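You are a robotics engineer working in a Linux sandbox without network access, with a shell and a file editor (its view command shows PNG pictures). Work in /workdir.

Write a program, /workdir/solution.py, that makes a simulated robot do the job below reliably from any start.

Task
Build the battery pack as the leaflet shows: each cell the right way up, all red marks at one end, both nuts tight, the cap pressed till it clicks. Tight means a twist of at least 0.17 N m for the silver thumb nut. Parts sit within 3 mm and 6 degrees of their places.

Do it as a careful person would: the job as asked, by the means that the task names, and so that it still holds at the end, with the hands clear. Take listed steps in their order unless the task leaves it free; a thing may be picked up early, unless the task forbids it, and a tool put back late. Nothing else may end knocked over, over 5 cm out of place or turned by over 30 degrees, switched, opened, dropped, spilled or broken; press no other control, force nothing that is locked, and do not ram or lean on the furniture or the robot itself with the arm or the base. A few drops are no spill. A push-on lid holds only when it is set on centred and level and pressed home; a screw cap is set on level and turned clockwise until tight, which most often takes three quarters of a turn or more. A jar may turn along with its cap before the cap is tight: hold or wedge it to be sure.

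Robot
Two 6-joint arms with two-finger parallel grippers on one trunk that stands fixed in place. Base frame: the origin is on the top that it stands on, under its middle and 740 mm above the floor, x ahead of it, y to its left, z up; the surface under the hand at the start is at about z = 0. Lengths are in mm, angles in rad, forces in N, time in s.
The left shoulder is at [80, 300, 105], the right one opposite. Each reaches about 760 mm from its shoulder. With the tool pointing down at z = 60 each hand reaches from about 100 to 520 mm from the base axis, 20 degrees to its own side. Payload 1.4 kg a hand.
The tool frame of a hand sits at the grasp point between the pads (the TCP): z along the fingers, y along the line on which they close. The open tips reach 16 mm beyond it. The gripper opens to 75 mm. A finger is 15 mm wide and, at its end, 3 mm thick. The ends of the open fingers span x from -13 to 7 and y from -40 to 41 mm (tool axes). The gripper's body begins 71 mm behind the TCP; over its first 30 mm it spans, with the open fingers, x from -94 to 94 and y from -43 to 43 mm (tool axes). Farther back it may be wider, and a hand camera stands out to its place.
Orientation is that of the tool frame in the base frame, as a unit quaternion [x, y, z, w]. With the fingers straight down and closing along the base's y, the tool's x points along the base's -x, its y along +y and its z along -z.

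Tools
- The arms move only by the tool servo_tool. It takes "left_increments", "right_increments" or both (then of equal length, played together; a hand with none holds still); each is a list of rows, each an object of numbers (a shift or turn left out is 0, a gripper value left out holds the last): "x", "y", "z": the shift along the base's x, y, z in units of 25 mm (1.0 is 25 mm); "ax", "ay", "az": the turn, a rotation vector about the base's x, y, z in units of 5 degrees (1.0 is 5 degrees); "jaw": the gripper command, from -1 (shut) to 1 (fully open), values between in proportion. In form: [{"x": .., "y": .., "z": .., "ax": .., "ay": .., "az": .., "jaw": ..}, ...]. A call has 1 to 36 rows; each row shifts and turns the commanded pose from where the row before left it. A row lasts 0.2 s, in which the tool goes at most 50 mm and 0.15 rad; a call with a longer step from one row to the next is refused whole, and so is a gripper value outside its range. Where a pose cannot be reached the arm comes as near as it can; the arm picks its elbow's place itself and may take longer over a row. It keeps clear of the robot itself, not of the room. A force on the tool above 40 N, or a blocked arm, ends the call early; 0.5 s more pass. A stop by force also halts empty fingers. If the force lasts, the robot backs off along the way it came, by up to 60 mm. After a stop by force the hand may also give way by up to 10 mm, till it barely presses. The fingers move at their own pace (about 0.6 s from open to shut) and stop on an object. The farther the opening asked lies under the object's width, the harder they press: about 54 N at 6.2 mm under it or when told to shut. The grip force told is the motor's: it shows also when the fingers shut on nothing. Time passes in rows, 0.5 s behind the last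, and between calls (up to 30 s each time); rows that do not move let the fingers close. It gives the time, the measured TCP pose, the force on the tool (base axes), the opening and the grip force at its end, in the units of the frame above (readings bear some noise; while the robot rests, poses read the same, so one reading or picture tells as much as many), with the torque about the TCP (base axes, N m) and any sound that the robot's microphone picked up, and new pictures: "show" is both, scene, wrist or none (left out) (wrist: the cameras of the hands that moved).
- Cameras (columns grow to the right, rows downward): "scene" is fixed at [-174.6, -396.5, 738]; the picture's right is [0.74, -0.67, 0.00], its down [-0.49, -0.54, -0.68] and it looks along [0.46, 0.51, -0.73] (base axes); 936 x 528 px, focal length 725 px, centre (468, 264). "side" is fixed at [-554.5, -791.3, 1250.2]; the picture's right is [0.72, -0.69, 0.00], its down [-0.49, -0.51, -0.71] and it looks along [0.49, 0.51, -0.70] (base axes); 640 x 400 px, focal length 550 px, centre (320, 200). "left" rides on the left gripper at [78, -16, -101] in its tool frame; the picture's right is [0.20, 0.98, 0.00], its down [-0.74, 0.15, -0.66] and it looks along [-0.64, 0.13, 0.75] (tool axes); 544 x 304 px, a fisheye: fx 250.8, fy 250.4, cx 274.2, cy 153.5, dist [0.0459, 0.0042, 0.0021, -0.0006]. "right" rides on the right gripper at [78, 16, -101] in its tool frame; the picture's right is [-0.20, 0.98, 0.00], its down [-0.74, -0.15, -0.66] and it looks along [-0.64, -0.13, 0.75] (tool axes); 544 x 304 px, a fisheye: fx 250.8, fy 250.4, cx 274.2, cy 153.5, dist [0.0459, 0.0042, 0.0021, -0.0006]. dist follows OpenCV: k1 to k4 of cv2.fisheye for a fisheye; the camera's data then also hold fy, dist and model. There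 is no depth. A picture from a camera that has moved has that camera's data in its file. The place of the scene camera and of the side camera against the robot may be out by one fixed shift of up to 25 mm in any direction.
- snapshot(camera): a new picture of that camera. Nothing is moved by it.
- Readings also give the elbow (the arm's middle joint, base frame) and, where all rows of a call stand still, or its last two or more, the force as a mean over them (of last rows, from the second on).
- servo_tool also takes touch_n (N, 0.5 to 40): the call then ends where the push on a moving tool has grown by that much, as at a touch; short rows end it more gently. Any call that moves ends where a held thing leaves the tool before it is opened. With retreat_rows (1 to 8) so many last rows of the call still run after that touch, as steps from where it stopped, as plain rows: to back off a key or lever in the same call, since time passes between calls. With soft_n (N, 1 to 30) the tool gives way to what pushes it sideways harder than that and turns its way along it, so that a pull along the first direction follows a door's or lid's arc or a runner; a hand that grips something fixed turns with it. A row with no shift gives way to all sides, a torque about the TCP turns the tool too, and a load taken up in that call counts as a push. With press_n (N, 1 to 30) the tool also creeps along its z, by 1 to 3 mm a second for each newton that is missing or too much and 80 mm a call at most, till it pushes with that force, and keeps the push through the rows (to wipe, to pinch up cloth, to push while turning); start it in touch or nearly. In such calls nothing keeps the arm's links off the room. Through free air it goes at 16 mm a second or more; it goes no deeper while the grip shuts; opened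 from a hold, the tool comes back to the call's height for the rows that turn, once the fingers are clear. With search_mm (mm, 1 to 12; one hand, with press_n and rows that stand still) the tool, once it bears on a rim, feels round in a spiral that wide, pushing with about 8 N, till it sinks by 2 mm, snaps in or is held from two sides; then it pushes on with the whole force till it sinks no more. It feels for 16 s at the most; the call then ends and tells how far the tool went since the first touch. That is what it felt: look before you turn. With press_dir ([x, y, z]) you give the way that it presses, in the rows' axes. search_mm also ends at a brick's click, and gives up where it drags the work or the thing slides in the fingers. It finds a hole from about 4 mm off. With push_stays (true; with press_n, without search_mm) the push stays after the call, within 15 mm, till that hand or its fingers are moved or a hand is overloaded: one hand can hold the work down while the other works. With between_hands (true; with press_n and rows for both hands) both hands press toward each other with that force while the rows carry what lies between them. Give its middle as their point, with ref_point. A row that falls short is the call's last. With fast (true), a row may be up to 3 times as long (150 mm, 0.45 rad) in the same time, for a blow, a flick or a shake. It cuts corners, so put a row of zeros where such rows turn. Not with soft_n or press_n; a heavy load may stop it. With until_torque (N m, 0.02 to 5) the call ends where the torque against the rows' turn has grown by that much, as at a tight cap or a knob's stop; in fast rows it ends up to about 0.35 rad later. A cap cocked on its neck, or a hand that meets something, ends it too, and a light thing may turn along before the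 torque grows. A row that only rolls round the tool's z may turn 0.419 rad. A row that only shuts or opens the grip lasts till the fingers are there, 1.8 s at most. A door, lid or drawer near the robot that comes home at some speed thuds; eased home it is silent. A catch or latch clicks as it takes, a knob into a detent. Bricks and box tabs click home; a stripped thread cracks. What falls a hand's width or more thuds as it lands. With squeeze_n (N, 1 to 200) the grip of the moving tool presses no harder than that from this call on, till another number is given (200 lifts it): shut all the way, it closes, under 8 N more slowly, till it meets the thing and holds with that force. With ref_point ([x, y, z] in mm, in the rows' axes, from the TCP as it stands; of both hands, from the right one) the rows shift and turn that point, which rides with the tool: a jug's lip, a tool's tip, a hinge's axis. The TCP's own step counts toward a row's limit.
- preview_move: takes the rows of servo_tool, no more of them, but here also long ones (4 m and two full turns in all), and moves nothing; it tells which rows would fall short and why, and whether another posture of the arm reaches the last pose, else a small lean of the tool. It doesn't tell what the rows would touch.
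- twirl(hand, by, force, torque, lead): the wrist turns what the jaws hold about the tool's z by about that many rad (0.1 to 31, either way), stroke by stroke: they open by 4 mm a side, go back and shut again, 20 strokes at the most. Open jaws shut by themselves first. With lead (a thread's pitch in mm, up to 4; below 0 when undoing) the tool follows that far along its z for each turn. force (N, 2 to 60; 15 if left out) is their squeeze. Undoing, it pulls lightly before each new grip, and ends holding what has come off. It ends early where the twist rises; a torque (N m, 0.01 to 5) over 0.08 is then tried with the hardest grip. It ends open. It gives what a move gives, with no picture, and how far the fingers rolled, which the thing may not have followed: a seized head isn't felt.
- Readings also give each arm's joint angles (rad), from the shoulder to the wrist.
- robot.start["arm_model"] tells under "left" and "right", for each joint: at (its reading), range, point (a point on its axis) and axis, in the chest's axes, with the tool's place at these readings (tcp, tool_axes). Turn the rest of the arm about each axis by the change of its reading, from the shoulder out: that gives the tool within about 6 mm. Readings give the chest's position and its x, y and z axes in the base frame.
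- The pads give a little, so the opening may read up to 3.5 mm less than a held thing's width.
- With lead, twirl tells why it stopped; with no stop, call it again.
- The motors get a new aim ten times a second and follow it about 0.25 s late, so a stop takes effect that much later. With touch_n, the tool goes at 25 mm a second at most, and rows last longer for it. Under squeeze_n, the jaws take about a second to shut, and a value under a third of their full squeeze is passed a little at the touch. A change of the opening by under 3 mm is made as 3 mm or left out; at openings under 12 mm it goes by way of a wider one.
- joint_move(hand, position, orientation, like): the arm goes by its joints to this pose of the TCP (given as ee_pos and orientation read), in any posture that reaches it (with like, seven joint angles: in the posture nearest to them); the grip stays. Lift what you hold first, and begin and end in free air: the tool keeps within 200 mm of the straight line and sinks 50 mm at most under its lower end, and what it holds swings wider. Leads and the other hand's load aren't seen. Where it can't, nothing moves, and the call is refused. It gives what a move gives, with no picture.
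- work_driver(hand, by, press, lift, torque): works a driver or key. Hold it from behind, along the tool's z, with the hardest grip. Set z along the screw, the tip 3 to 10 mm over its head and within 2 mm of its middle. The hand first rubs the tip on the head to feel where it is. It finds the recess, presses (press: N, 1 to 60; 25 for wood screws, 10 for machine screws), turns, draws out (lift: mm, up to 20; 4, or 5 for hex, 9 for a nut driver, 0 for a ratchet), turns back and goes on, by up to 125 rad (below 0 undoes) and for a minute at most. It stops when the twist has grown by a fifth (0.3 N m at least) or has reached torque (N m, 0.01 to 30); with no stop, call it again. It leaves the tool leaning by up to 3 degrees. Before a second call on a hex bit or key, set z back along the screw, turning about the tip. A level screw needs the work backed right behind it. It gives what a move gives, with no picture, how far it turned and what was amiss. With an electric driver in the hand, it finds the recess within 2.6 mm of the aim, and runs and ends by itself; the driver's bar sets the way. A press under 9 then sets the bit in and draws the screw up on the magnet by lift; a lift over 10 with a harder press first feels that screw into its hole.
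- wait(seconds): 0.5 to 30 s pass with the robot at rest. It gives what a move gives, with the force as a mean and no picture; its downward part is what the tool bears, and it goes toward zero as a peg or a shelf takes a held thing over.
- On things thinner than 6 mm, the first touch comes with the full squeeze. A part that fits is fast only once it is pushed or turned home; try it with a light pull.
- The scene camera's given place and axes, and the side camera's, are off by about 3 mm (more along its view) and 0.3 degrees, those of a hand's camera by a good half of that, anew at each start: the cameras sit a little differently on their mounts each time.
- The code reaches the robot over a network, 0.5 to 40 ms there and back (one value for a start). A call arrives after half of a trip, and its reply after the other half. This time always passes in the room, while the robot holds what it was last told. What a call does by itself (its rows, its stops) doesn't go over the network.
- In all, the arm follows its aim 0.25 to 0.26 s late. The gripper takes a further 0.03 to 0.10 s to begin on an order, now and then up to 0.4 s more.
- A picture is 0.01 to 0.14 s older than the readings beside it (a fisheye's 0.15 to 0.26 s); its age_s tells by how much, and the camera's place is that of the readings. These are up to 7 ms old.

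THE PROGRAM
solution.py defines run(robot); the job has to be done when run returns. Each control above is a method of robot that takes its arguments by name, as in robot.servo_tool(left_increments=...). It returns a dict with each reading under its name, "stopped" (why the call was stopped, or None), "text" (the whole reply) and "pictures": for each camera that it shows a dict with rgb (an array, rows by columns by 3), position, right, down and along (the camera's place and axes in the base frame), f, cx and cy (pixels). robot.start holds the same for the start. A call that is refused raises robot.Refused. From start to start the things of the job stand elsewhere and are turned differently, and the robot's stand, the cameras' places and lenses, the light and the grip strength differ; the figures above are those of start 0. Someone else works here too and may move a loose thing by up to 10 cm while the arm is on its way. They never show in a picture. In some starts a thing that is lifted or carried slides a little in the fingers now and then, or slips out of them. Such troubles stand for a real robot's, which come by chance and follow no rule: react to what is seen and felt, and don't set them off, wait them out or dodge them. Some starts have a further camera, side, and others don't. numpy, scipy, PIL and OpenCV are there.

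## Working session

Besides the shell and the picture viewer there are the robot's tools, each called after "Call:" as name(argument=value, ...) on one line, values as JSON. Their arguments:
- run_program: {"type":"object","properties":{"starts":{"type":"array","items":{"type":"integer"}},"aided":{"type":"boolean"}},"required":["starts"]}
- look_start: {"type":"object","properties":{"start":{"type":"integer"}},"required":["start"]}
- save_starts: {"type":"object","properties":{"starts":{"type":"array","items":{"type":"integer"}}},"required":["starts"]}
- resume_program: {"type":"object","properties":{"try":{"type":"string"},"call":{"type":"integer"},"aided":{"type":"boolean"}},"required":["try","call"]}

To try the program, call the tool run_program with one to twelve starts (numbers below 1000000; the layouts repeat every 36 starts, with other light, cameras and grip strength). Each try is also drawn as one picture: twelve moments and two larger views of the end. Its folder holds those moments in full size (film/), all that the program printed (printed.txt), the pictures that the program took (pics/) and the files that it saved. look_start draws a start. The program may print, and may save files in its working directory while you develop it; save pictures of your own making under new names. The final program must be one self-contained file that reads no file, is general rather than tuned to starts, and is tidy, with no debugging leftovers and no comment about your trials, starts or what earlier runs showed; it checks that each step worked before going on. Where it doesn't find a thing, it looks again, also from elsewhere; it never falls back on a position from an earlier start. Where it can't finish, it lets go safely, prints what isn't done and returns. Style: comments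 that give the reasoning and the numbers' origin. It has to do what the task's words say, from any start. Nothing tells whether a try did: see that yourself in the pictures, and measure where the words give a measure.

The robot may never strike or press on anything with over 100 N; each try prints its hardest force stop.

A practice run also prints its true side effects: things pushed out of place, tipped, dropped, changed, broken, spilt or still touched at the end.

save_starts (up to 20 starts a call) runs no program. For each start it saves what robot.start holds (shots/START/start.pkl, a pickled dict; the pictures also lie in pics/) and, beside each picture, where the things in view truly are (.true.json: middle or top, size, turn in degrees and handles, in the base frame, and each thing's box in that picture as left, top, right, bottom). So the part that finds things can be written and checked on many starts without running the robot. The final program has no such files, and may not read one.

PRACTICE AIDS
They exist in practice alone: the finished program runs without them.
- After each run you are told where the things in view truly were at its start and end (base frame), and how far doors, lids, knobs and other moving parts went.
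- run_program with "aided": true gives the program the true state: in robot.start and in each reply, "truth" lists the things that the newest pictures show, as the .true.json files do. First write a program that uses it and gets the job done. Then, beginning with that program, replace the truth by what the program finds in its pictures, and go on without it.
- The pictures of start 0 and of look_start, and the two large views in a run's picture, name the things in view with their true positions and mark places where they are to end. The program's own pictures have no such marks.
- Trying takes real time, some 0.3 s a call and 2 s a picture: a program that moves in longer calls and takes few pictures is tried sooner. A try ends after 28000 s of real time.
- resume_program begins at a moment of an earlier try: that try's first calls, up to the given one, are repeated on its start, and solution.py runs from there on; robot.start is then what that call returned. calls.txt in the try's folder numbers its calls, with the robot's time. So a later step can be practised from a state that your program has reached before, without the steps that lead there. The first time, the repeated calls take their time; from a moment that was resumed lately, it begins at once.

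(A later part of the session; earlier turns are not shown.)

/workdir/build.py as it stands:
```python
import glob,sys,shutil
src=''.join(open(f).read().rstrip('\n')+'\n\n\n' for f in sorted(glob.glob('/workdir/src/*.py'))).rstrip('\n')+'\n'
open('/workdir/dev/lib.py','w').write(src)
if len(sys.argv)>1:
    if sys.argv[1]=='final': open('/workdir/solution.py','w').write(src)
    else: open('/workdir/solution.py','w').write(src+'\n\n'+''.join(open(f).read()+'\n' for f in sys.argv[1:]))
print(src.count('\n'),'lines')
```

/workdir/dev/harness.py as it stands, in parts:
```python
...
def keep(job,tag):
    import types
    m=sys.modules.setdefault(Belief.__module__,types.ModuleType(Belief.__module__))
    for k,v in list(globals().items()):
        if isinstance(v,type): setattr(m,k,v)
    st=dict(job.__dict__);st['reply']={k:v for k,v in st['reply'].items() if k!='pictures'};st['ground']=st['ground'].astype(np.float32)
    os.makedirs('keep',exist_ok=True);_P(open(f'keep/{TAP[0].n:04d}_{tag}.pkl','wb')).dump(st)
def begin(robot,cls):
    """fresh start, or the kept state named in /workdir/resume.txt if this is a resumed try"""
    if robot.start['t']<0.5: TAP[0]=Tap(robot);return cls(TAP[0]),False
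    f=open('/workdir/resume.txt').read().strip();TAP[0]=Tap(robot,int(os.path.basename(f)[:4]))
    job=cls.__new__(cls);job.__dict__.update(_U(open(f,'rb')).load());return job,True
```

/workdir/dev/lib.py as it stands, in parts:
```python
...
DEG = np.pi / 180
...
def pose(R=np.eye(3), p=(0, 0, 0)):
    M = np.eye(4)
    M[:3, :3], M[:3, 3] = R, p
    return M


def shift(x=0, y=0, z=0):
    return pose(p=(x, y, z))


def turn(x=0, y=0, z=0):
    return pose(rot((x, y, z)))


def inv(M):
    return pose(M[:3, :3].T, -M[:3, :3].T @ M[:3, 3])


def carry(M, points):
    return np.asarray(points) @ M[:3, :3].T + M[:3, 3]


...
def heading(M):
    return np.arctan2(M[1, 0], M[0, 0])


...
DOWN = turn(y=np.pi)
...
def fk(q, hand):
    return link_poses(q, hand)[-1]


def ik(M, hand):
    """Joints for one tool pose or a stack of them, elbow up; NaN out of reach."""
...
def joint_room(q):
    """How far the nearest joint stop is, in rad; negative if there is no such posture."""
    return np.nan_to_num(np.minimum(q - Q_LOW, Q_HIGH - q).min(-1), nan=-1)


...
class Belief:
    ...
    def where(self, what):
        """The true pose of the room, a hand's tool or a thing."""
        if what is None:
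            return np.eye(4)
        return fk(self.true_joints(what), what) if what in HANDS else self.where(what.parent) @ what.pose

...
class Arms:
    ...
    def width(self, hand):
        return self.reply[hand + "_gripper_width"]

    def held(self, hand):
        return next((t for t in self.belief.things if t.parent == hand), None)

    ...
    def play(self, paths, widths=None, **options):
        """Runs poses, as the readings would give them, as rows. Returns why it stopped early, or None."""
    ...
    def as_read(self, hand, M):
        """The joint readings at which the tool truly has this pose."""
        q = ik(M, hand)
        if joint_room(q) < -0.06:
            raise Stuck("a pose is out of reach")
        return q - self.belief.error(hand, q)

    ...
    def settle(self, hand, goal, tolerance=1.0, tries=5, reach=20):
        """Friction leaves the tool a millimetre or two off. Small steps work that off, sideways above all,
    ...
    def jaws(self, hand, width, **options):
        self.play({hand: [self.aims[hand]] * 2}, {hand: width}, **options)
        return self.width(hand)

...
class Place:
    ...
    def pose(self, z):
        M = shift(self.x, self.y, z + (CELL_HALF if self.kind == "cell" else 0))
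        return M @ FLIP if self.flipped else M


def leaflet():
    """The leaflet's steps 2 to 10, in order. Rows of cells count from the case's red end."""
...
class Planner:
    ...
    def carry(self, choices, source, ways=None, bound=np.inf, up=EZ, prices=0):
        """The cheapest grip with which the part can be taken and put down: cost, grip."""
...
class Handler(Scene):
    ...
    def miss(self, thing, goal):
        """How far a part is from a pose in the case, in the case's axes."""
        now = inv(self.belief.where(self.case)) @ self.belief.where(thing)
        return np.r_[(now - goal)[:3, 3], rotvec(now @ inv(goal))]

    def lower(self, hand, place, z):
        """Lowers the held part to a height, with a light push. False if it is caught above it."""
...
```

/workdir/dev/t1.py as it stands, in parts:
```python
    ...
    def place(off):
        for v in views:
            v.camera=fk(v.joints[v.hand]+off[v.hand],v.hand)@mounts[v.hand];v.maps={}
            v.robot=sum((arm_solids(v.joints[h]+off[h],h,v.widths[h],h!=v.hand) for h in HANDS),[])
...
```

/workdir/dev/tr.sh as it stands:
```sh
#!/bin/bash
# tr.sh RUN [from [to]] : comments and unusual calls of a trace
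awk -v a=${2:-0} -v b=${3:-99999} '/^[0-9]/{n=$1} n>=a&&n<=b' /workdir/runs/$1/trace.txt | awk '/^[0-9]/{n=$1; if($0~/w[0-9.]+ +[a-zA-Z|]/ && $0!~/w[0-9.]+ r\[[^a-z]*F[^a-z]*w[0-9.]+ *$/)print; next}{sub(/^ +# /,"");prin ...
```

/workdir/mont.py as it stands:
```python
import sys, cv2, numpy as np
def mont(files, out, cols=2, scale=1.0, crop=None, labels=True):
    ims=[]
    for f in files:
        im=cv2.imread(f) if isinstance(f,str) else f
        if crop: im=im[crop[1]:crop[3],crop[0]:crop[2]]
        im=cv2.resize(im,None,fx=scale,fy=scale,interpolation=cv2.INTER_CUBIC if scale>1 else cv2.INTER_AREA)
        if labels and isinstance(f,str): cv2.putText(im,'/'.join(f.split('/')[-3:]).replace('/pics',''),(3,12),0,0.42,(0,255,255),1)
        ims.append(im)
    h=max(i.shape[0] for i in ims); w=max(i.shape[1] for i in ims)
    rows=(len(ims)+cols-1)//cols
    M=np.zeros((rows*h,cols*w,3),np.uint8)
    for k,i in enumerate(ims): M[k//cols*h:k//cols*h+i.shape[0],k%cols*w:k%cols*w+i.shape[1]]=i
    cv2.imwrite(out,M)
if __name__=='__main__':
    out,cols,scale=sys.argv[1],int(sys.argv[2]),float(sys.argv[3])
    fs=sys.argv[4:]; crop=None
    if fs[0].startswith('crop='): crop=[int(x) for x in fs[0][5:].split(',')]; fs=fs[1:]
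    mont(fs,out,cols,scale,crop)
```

Call:
resume_program(try="026_start1", call=573)

```text
start 1: the program ran to its end; ended at 986 s after 39 calls; force stops 0; side effects: bp case is still touched; bp nut1 is still touched; picture: runs/027_start1/film.png
truly, at the start (base frame, mm): cell case middle [349.0, 21.0, 51.0], turned -170.0 degrees; teal cell middle [226.0, 343.0, 33.0], turned -61.0 degrees; teal cell middle [335.0, 249.0, 39.0], turned -79.0 degrees; teal cell middle [244.0, 260.0, 15.0], turned -97.0 degrees; teal cell middle [239.0, 216.0, 15.0], turned -97.0 degrees; teal cell middle [344.0, 205.0, 39.0], turned -79.0 degrees; teal cell middle [353.0, 161.0, 39.0], turned -79.0 degrees; teal cell middle [232.0, 169.0, 15.0], turned -97.0 degrees; teal cell middle [227.0, 126.0, 15.0], turned -97.0 degrees; yellow side panel middle [434.0, 235.0, 31.0], turned -102.0 degrees; yellow side panel middle [473.0, 227.0, 31.0], turned -102.0 degrees; white cell frame middle [221.0, -210.0, 16.0], turned -47.0 degrees; red contact plate middle [346.0, -87.0, 6.0], turned 131.0 degrees; blue bridge plate middle [124.0, 6.0, 6.0], turned -178.0 degrees; black contact plate middle [480.0, -4.0, 6.0], turned 71.0 degrees; green balance board middle [350.0, -221.0, 18.0], turned -77.0 degrees
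truly, at the end (base frame, mm): cell case middle [256.0, 10.0, 51.0], turned 75.0 degrees; teal cell middle [253.0, 48.0, 37.0], turned -70.0 degrees; teal cell middle [277.0, 42.0, 37.0], turned -19.0 degrees; yellow side panel middle [231.0, 18.0, 37.0], turned 75.0 degrees; yellow side panel middle [280.0, 4.0, 37.0], turned 75.0 degrees; white cell frame middle [256.0, 10.0, 68.0], turned -105.0 degrees; black contact plate middle [265.0, 44.0, 75.0], turned -105.0 degrees; green balance board middle [256.0, 10.0, 84.0], turned 75.0 degrees; grey pack cover middle [256.0, 10.0, 93.0], turned 75.0 degrees; silver thumb nut middle [206.0, 22.0, 6.0], turned -121.0 degrees; silver thumb nut middle [240.0, -48.0, 105.0], turned 142.0 degrees; orange socket cap middle [146.0, -51.0, 7.0], turned -97.0 degrees; cell rest middle [235.0, 193.0, 6.0], turned -97.0 degrees; cell stand middle [339.0, 227.0, 9.0], turned -79.0 degrees; lid rest middle [350.0, -221.0, 8.0], turned -77.0 degrees; panel stand middle [452.0, 231.0, 9.0], turned -102.0 degrees
hold 4.21 [71.82 -0.   25.57]
57.4
hover [ -0.28  -0.22 106.58] [0.4, 1.7, 0.2] [0.0, 0.0, 0.03] None []
down [  0.04  -0.24 105.89] [0.5, 1.0, 0.7] [0.03, 0.0, 0.0] None []
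down [ -0.95  -0.04 102.96] [1.2, 2.4, 2.4] [-0.01, 0.07, -0.03] None []
down [ -0.01   0.33 101.57] [0.4, 1.6, 1.2] [0.0, 0.08, 0.04] None []
down [-0.18 -0.38 99.15] [0.8, 2.8, 2.1] [-0.08, 0.13, 0.04] None []
down [ 0.14  0.01 99.23] [1.8, 2.2, 1.7] [-0.26, 0.16, 0.01] None []
down [ 0.04 -0.45 99.14] [1.8, 1.8, 3.6] [-0.35, 0.18, -0.01] None []
down [ 0.08 -0.25 99.07] [1.1, 2.5, 4.9] [-0.25, 0.19, -0.01] None []
```

```bash
cd /workdir; dev/tr.sh 027_start1 | cut -c1-130; ls runs/027_start1/pics | tail -3; python3 mont.py v/a.png 2 1.2 $(ls runs/027_start1/pics/*.png | tail -2) $(ls runs/027_start1/film/*.png | tail -1)
```

```text
 plan nut right 2.15 0 pitch 0 [-1.  1. 19.]
576 fit0 r nut q0.72 n52 ok d[-0.8,-1.8,1.0] [-0.0,-0.9,0.0] sd[3.3,3.3,4.6]
578 fit1 r nut q0.59 n58 ok d[-0.2,-0.6,-0.2] [-0.1,0.1,-0.0] sd[0.9,0.9,0.9]
580 grip miss [-0.2 -0.2 -0.6]
581 width 22.3 of 24.6
583 fit2 r nut q0.59 n36 ok d[0.4,-0.6,0.5] [0.4,0.3,0.0] sd[0.5,0.7,0.9]
587 fit3 l cover q0.56 n36 ok d[0.1,0.2,-0.7] [0.2,0.1,0.0] sd[1.0,1.2,1.2]
587 fit4 l case q0.58 n70 ok d[0.2,1.0,-0.3] [0.2,-0.0,0.2] sd[1.0,0.7,0.6]
589 fit5 l cover q0.37 n28 BAD d[0.0,-0.0,0.1] [0.1,-0.0,-0.0] sd[0.6,0.8,0.8]
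589 fit6 l case q0.65 n60 ok d[0.3,0.1,-0.2] [0.1,0.0,-0.0] sd[0.6,1.0,0.8]
594 grip miss [0.5 0.5 0.4]
597 fit7 r cover q0.87 n122 ok d[0.9,0.4,-0.4] [-0.3,0.1,-0.2] sd[1.9,1.9,1.2]
597 fit8 r case q0.68 n63 ok d[0.5,1.2,-0.2] [0.3,-0.1,-0.2] sd[0.5,0.6,0.5]
597 fit9 r nut q0.18 n38 BAD d[0.1,-0.3,-0.1] [-0.2,-0.1,-0.0] sd[0.4,0.6,0.8]
600 fit10 r cover q0.70 n115 ok d[-0.1,-0.2,0.0] [-0.1,0.0,-0.0] sd[0.4,0.4,0.5]
600 fit11 r case q0.69 n65 ok d[0.1,0.2,0.0] [0.0,-0.0,-0.1] sd[0.4,0.4,0.5]
600 fit12 r nut q0.27 n37 BAD d[0.7,-1.3,0.0] [-2.6,-1.5,-0.0] sd[0.4,0.6,0.8]
680_left.png
680_right.json
680_right.png
```

View /workdir/runs/027_start1/film.png

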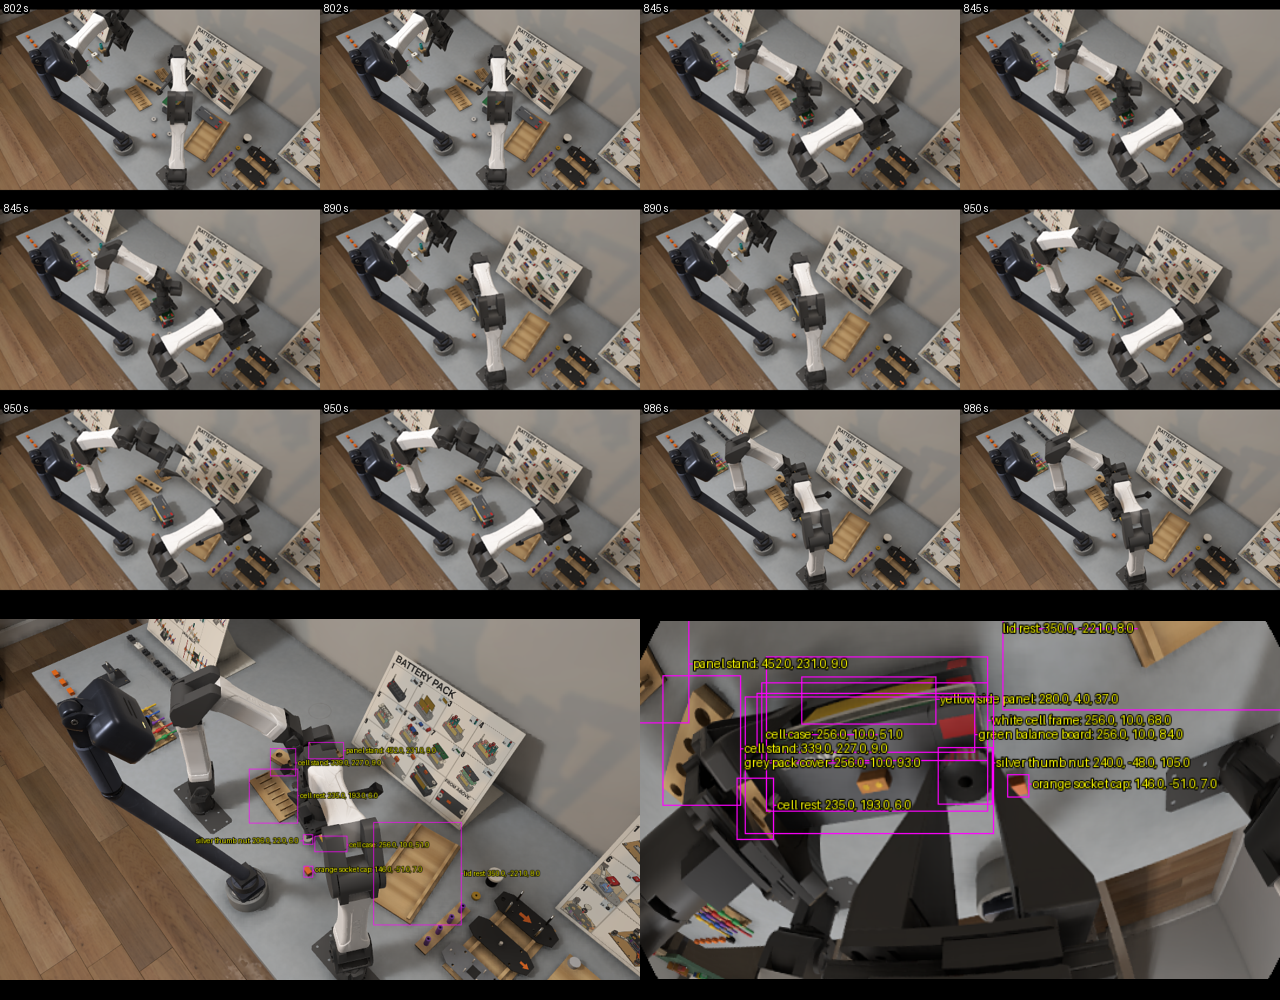

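```bash
cd /workdir; ls runs/027_start1/keep; cat > dev/x4.py <<'E'
def extra(job): return [l for l in job.reply['text'].split('\n') if not l.startswith(('left','right','chest','t:'))]
def run(robot):
    job,res=begin(robot,Mover);b=job.belief;hand='right';nut=job.held(hand);place=leaflet()[16]
    job.lower(hand,place,99)
    def rep(tag):
        lag=(ik(job.aims[hand],hand)-b.joints[hand])[5]/DEG
        print(tag,job.miss(nut,place.pose(0))[:3].round(1),round(b.joints[hand][5]/DEG),'lag',round(lag,1),job.reply[hand+'_contact_force'],job.reply[hand+'_moment'],job.width(hand),job.reply['stopped'] or '',*extra(job))
    C=b.where(job.case)
    def tool(a,z): return shift(*carry(C,(place.x,0,z)))@turn(z=a)@pose(DOWN[:3,:3]@nut.pose[:3,:3]@turn(z=np.pi*0)[:3,:3]) if 0 else shift(*carry(C,(place.x,0,z)))@turn(z=a)@DOWN@shift(*-nut.pose[:3,3])
    a=heading(b.where(hand)@inv(DOWN));A=a+np.arange(-300,300,2)*DEG
    ok=joint_room(ik(np.array([tool(x,97) for x in A]),hand))>.12;i=150;lo=hi=i
    while ok[lo-1]: lo-=1
    while ok[hi+1]: hi+=1
    lo,hi=A[lo],A[hi];print(a/DEG,lo/DEG,hi/DEG)
    def z(): return job.miss(nut,place.pose(0))[2]
    def sweep(a0,a1,zz,**k):
        n=int(abs(a1-a0)/.135)+1;return job.play({hand:[fk(job.as_read(hand,tool(x,zz)),hand) for x in np.linspace(a0,a1,n+1)[1:]]},**k)
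    for stroke in range(9):
        while a>lo+.01:
            a1=max(lo,a-75*DEG);stop=sweep(a,a1,z()-3,until_torque=.25);rep(stroke);a=a1
            if stop: keep(job,'stop');return
        zz=z();job.jaws(hand,33);sweep(lo,hi,zz);a=hi;job.settle(hand,tool(a,zz),1,4,0);job.jaws(hand,0);rep('regrip');keep(job,'regrip')
E
echo /workdir/runs/027_start1/keep/$(ls runs/027_start1/keep | grep hover) > resume.txt; cat resume.txt; python3 build.py dev/harness.py dev/x4.py
```

```text
0595_holding.pkl
0604_hover.pkl
/workdir/runs/027_start1/keep/0604_hover.pkl
1902 lines
```

Call:
resume_program(try="027_start1", call=604)

```text
start 1: the program ran to its end; ended at 1158 s after 84 calls; force stops 0; side effects: bp case is still touched; bp lid is still touched; bp nut1 is still touched; picture: runs/028_start1/film.png
truly, at the start (base frame, mm): cell case middle [349.0, 21.0, 51.0], turned -170.0 degrees; teal cell middle [226.0, 343.0, 33.0], turned -61.0 degrees; teal cell middle [335.0, 249.0, 39.0], turned -79.0 degrees; teal cell middle [244.0, 260.0, 15.0], turned -97.0 degrees; teal cell middle [239.0, 216.0, 15.0], turned -97.0 degrees; teal cell middle [344.0, 205.0, 39.0], turned -79.0 degrees; teal cell middle [353.0, 161.0, 39.0], turned -79.0 degrees; teal cell middle [232.0, 169.0, 15.0], turned -97.0 degrees; teal cell middle [227.0, 126.0, 15.0], turned -97.0 degrees; yellow side panel middle [434.0, 235.0, 31.0], turned -102.0 degrees; yellow side panel middle [473.0, 227.0, 31.0], turned -102.0 degrees; white cell frame middle [221.0, -210.0, 16.0], turned -47.0 degrees; red contact plate middle [346.0, -87.0, 6.0], turned 131.0 degrees; blue bridge plate middle [124.0, 6.0, 6.0], turned -178.0 degrees; black contact plate middle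 [480.0, -4.0, 6.0], turned 71.0 degrees; green balance board middle [350.0, -221.0, 18.0], turned -77.0 degrees
truly, at the end (base frame, mm): cell case middle [255.0, 10.0, 51.0], turned 75.0 degrees; yellow side panel middle [231.0, 18.0, 37.0], turned 75.0 degrees; yellow side panel middle [279.0, 4.0, 37.0], turned 75.0 degrees; white cell frame middle [255.0, 11.0, 68.0], turned -105.0 degrees; green balance board middle [255.0, 10.0, 84.0], turned 75.0 degrees; grey pack cover middle [255.0, 10.0, 93.0], turned 75.0 degrees; silver thumb nut middle [206.0, 22.0, 6.0], turned -121.0 degrees; silver thumb nut middle [240.0, -48.0, 99.0], turned -81.0 degrees; orange socket cap middle [146.0, -51.0, 7.0], turned -97.0 degrees; cell rest middle [235.0, 193.0, 6.0], turned -97.0 degrees; cell stand middle [339.0, 227.0, 9.0], turned -79.0 degrees; lid rest middle [350.0, -221.0, 8.0], turned -77.0 degrees; panel stand middle [452.0, 231.0, 9.0], turned -102.0 degrees; purple standoff middle [230.0, -368.0, 21.0], turned -90.0 degrees; purple standoff middle [270.0, -368.0, 21.0], turned -90.0 degrees; purple standoff middle [310.0, -368.0, 21.0], turned -90.0 degrees
2.0, -0.1] [-0.06, -0.02, 0.09] 22.3 
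2 [-0.1  0.4 92.7] 94 lag 1.0 [1.4, 2.1, 3.9] [-0.25, -0.13, 0.06] 22.2 
2 [ 0.1  0.1 93. ] 103 lag 1.1 [3.2, 2.2, 5.3] [-0.33, 0.15, 0.02] 22.2 
regrip [-0.3 -0.1 92.9] -115 lag -0.4 [-0.3, 1.7, 0.6] [-0.09, 0.01, -0.02] 23.1 
3 [-0.8  0.3 92.4] -43 lag 0.5 [1.4, 2.1, 1.4] [-0.21, 0.29, 0.08] 22.3 
3 [-0.9  0.7 92.2] 23 lag 0.6 [0.6, 0.8, 2.0] [-0.02, 0.0, 0.06] 22.3 
3 [ 0.2  1.  92. ] 94 lag 1.0 [1.4, 2.0, 2.6] [-0.22, 0.03, 0.07] 22.2 
3 [ 0.5  1.3 91.8] 103 lag 0.9 [0.5, 0.2, 1.7] [-0.1, 0.0, 0.04] 22.2 
regrip [-0.  -0.3 91.7] -115 lag -0.2 [0.2, 1.9, 0.0] [-0.05, 0.04, -0.01] 23.1 
4 [-0.8 -0.1 91.2] -43 lag 0.5 [-1.4, -1.8, 0.5] [0.0, 0.02, 0.06] 22.3 
4 [-0.4  0.1 90.9] 23 lag 0.9 [-3.0, -3.0, -0.1] [0.14, -0.05, 0.03] 22.3 
4 [ 0.   0.9 90.7] 94 lag 0.6 [0.3, 1.1, 2.9] [-0.16, -0.08, 0.06] 22.2 
4 [ 0.2  1.5 90.3] 103 lag 0.7 [0.3, 0.0, 1.0] [0.13, -0.13, 0.05] 22.2 
regrip [-0.3 -0.4 90. ] -116 lag 0.2 [0.2, 0.1, -0.6] [-0.02, -0.03, -0.04] 23.1 
5 [-0.4  0.6 89.7] -44 lag 0.7 [0.7, 0.1, 2.5] [-0.1, 0.26, 0.07] 22.3 
5 [-0.5  0.4 89.5] 23 lag 0.8 [-0.3, -0.2, 0.3] [0.16, -0.15, 0.04] 22.2 
5 [ 0.1  1.6 88.9] 94 lag 0.6 [0.0, -0.9, 3.2] [0.09, -0.23, 0.11] 22.2 
5 [ 0.6  1.6 89. ] 103 lag 0.7 [1.7, -1.2, 3.2] [0.16, -0.14, 0.06] 22.2 
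regrip [-0.4 -0.1 89.3] -115 lag 0.3 [0.6, 0.6, 0.8] [-0.1, 0.05, -0.01] 22.9 
6 [-1.6 -0.2 88.9] -43 lag 0.6 [-1.5, -2.2, 0.7] [-0.03, 0.24, 0.07] 22.3 
6 [-1.1  1.6 88.7] 22 lag 1.7 [1.2, 2.3, 3.9] [0.12, 0.06, 0.17] 22.2 
6 [ 0.9  2.5 88.9] 93 lag 1.5 [3.8, 3.5, 6.2] [-0.19, 0.07, 0.16] 22.2 
6 [ 1.   2.7 88.6] 103 lag 1.5 [-0.7, -1.0, 0.8] [0.15, -0.09, 0.15] 22.2 
regrip [-0.6 -0.2 88.9] -115 lag 0.3 [-1.2, -0.8, 0.7] [0.09, -0.07, 0.01] 22.8 
7 [-1.3  0.1 88.8] -44 lag 1.0 [-0.4, -0.8, 1.1] [-0.22, 0.2, 0.09] 22.3 
7 [-0.9  2.2 89. ] 22 lag 1.6 [3.0, 1.1, 3.1] [0.13, 0.23, 0.12] 22.2 
7 [ 0.6  2.8 88.8] 93 lag 1.4 [3.0, 0.3, 3.2] [0.02, 0.0, 0.1] 22.2 
7 [ 1.   2.9 88.6] 102 lag 1.7 [-0.2, -2.3, 1.9] [0.33, -0.19, 0.1] 22.2 
regrip [-0.6 -0.4 88.8] -116 lag 0.4 [-0.3, 1.0, 0.7] [-0.06, -0.03, -0.03] 22.9 
8 [-1.6 -0.1 88.8] -44 lag 1.0 [-0.2, -1.0, 1.2] [-0.23, 0.27, 0.06] 22.3 
8 [-1.2  2.  88.8] 22 lag 2.0 [0.6, 0.6, 4.6] [0.14, 0.0, 0.17] 22.2 
8 [ 0.8  2.5 88.8] 92 lag 2.2 [-0.7, -1.2, 2.8] [0.2, -0.07, 0.14] 22.2 
8 [ 1.3  3.2 88.6] 103 lag 1.5 [1.3, -0.2, 3.2] [0.04, -0.05, 0.13] 22.2 
regrip [-0.7 -0.3 88.7] -116 lag 0.2 [-0.5, -0.7, 1.1] [-0.01, 0.02, -0.04] 22.8
```

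```bash
cd /workdir && wc -l src/*.py dev/*.py && cat runs/028_start1/printed.txt | head -80 && cat dev/x4.py
```

```text
   177 src/10_geometry.py
    81 src/20_solids.py
   147 src/30_views.py
   211 src/35_shapes.py
   125 src/40_fit.py
   161 src/45_belief.py
   257 src/50_survey.py
   218 src/60_motion.py
    62 src/70_scene.py
   161 src/80_plan.py
   224 src/85_handle.py
    57 src/87_table.py
    18 dev/cam.py
    26 dev/d1.py
     7 dev/d2.py
    30 dev/d3.py
    42 dev/dims.py
    23 dev/draw.py
    61 dev/edge.py
    10 dev/ex.py
    36 dev/fitcase.py
    30 dev/fitkin.py
    26 dev/geo.py
    48 dev/harness.py
    72 dev/kin.py
  1902 dev/lib.py
    10 dev/off.py
    21 dev/ortho.py
    12 dev/plot.py
    22 dev/sf.py
    10 dev/sub.py
    21 dev/t1.py
    17 dev/t2.py
    29 dev/t3.py
    18 dev/x1.py
    18 dev/x2.py
    13 dev/x3.py
    22 dev/x4.py
  4425 total
165.37654517443195 -60.62345482556807 173.37654517443195
0 [-0.7 -0.3 98.7] -36 lag 0.3 [-1.7, -4.1, -0.5] [0.06, -0.11, 0.08] 22.2 
0 [-0.3  0.2 98.5] 30 lag 0.3 [2.9, 2.3, 3.6] [-0.13, 0.06, 0.09] 22.2 
0 [ 0.6  0.6 97.8] 102 lag 0.6 [1.0, -0.9, 1.9] [-0.13, -0.01, 0.02] 22.2 
0 [ 0.7  1.  97.8] 103 lag 0.5 [1.5, 1.2, 3.0] [-0.2, -0.02, 0.07] 22.2 
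regrip [-0.2  0.7 96.6] -115 lag 0.1 [-0.5, 0.0, 0.2] [-0.04, -0.04, -0.03] 23.1 
1 [-0.3 -0.2 96.2] -43 lag 0.5 [0.2, 1.2, 2.7] [-0.16, 0.17, 0.07] 22.3 
1 [-0.2 -0.4 96. ] 23 lag 0.5 [2.5, 4.7, 3.9] [-0.17, 0.05, 0.1] 22.3 
1 [-0.2  0.3 95.5] 94 lag 0.4 [2.3, 3.2, 4.3] [-0.34, 0.16, 0.04] 22.3 
1 [-0.   0.7 95.4] 103 lag 0.5 [1.0, 1.3, 2.3] [-0.02, 0.04, -0.02] 22.3 
regrip [-0.2 -0.1 94.1] -116 lag 0.2 [-0.5, 0.1, -0.4] [0.02, -0.04, 0.0] 23.2 
2 [-0.   0.6 93.3] -43 lag 0.6 [-0.4, -1.1, 3.1] [-0.09, 0.15, 0.09] 22.3 
2 [-0.6  0.2 93.1] 23 lag 0.5 [-2.0, -2.0, -0.1] [-0.06, -0.02, 0.09] 22.3 
2 [-0.1  0.4 92.7] 94 lag 1.0 [1.4, 2.1, 3.9] [-0.25, -0.13, 0.06] 22.2 
2 [ 0.1  0.1 93. ] 103 lag 1.1 [3.2, 2.2, 5.3] [-0.33, 0.15, 0.02] 22.2 
regrip [-0.3 -0.1 92.9] -115 lag -0.4 [-0.3, 1.7, 0.6] [-0.09, 0.01, -0.02] 23.1 
3 [-0.8  0.3 92.4] -43 lag 0.5 [1.4, 2.1, 1.4] [-0.21, 0.29, 0.08] 22.3 
3 [-0.9  0.7 92.2] 23 lag 0.6 [0.6, 0.8, 2.0] [-0.02, 0.0, 0.06] 22.3 
3 [ 0.2  1.  92. ] 94 lag 1.0 [1.4, 2.0, 2.6] [-0.22, 0.03, 0.07] 22.2 
3 [ 0.5  1.3 91.8] 103 lag 0.9 [0.5, 0.2, 1.7] [-0.1, 0.0, 0.04] 22.2 
regrip [-0.  -0.3 91.7] -115 lag -0.2 [0.2, 1.9, 0.0] [-0.05, 0.04, -0.01] 23.1 
4 [-0.8 -0.1 91.2] -43 lag 0.5 [-1.4, -1.8, 0.5] [0.0, 0.02, 0.06] 22.3 
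4 [-0.4  0.1 90.9] 23 lag 0.9 [-3.0, -3.0, -0.1] [0.14, -0.05, 0.03] 22.3 
4 [ 0.   0.9 90.7] 94 lag 0.6 [0.3, 1.1, 2.9] [-0.16, -0.08, 0.06] 22.2 
4 [ 0.2  1.5 90.3] 103 lag 0.7 [0.3, 0.0, 1.0] [0.13, -0.13, 0.05] 22.2 
regrip [-0.3 -0.4 90. ] -116 lag 0.2 [0.2, 0.1, -0.6] [-0.02, -0.03, -0.04] 23.1 
5 [-0.4  0.6 89.7] -44 lag 0.7 [0.7, 0.1, 2.5] [-0.1, 0.26, 0.07] 22.3 
5 [-0.5  0.4 89.5] 23 lag 0.8 [-0.3, -0.2, 0.3] [0.16, -0.15, 0.04] 22.2 
5 [ 0.1  1.6 88.9] 94 lag 0.6 [0.0, -0.9, 3.2] [0.09, -0.23, 0.11] 22.2 
5 [ 0.6  1.6 89. ] 103 lag 0.7 [1.7, -1.2, 3.2] [0.16, -0.14, 0.06] 22.2 
regrip [-0.4 -0.1 89.3] -115 lag 0.3 [0.6, 0.6, 0.8] [-0.1, 0.05, -0.01] 22.9 
6 [-1.6 -0.2 88.9] -43 lag 0.6 [-1.5, -2.2, 0.7] [-0.03, 0.24, 0.07] 22.3 
6 [-1.1  1.6 88.7] 22 lag 1.7 [1.2, 2.3, 3.9] [0.12, 0.06, 0.17] 22.2 
6 [ 0.9  2.5 88.9] 93 lag 1.5 [3.8, 3.5, 6.2] [-0.19, 0.07, 0.16] 22.2 
6 [ 1.   2.7 88.6] 103 lag 1.5 [-0.7, -1.0, 0.8] [0.15, -0.09, 0.15] 22.2 
regrip [-0.6 -0.2 88.9] -115 lag 0.3 [-1.2, -0.8, 0.7] [0.09, -0.07, 0.01] 22.8 
7 [-1.3  0.1 88.8] -44 lag 1.0 [-0.4, -0.8, 1.1] [-0.22, 0.2, 0.09] 22.3 
7 [-0.9  2.2 89. ] 22 lag 1.6 [3.0, 1.1, 3.1] [0.13, 0.23, 0.12] 22.2 
7 [ 0.6  2.8 88.8] 93 lag 1.4 [3.0, 0.3, 3.2] [0.02, 0.0, 0.1] 22.2 
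7 [ 1.   2.9 88.6] 102 lag 1.7 [-0.2, -2.3, 1.9] [0.33, -0.19, 0.1] 22.2 
regrip [-0.6 -0.4 88.8] -116 lag 0.4 [-0.3, 1.0, 0.7] [-0.06, -0.03, -0.03] 22.9 
8 [-1.6 -0.1 88.8] -44 lag 1.0 [-0.2, -1.0, 1.2] [-0.23, 0.27, 0.06] 22.3 
8 [-1.2  2.  88.8] 22 lag 2.0 [0.6, 0.6, 4.6] [0.14, 0.0, 0.17] 22.2 
8 [ 0.8  2.5 88.8] 92 lag 2.2 [-0.7, -1.2, 2.8] [0.2, -0.07, 0.14] 22.2 
8 [ 1.3  3.2 88.6] 103 lag 1.5 [1.3, -0.2, 3.2] [0.04, -0.05, 0.13] 22.2 
regrip [-0.7 -0.3 88.7] -116 lag 0.2 [-0.5, -0.7, 1.1] [-0.01, 0.02, -0.04] 22.8 
def extra(job): return [l for l in job.reply['text'].split('\n') if not l.startswith(('left','right','chest','t:'))]
def run(robot):
    job,res=begin(robot,Mover);b=job.belief;hand='right';nut=job.held(hand);place=leaflet()[16]
    job.lower(hand,place,99)
    def rep(tag):
        lag=(ik(job.aims[hand],hand)-b.joints[hand])[5]/DEG
        print(tag,job.miss(nut,place.pose(0))[:3].round(1),round(b.joints[hand][5]/DEG),'lag',round(lag,1),job.reply[hand+'_contact_force'],job.reply[hand+'_moment'],job.width(hand),job.reply['stopped'] or '',*extra(job))
    C=b.where(job.case)
    def tool(a,z): return shift(*carry(C,(place.x,0,z)))@turn(z=a)@pose(DOWN[:3,:3]@nut.pose[:3,:3]@turn(z=np.pi*0)[:3,:3]) if 0 else shift(*carry(C,(place.x,0,z)))@turn(z=a)@DOWN@shift(*-nut.pose[:3,3])
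    a=heading(b.where(hand)@inv(DOWN));A=a+np.arange(-300,300,2)*DEG
    ok=joint_room(ik(np.array([tool(x,97) for x in A]),hand))>.12;i=150;lo=hi=i
    while ok[lo-1]: lo-=1
    while ok[hi+1]: hi+=1
    lo,hi=A[lo],A[hi];print(a/DEG,lo/DEG,hi/DEG)
    def z(): return job.miss(nut,place.pose(0))[2]
    def sweep(a0,a1,zz,**k):
        n=int(abs(a1-a0)/.135)+1;return job.play({hand:[fk(job.as_read(hand,tool(x,zz)),hand) for x in np.linspace(a0,a1,n+1)[1:]]},**k)
    for stroke in range(9):
        while a>lo+.01:
            a1=max(lo,a-75*DEG);stop=sweep(a,a1,z()-3,until_torque=.25);rep(stroke);a=a1
            if stop: keep(job,'stop');return
        zz=z();job.jaws(hand,33);sweep(lo,hi,zz);a=hi;job.settle(hand,tool(a,zz),1,4,0);job.jaws(hand,0);rep('regrip');keep(job,'regrip')
```

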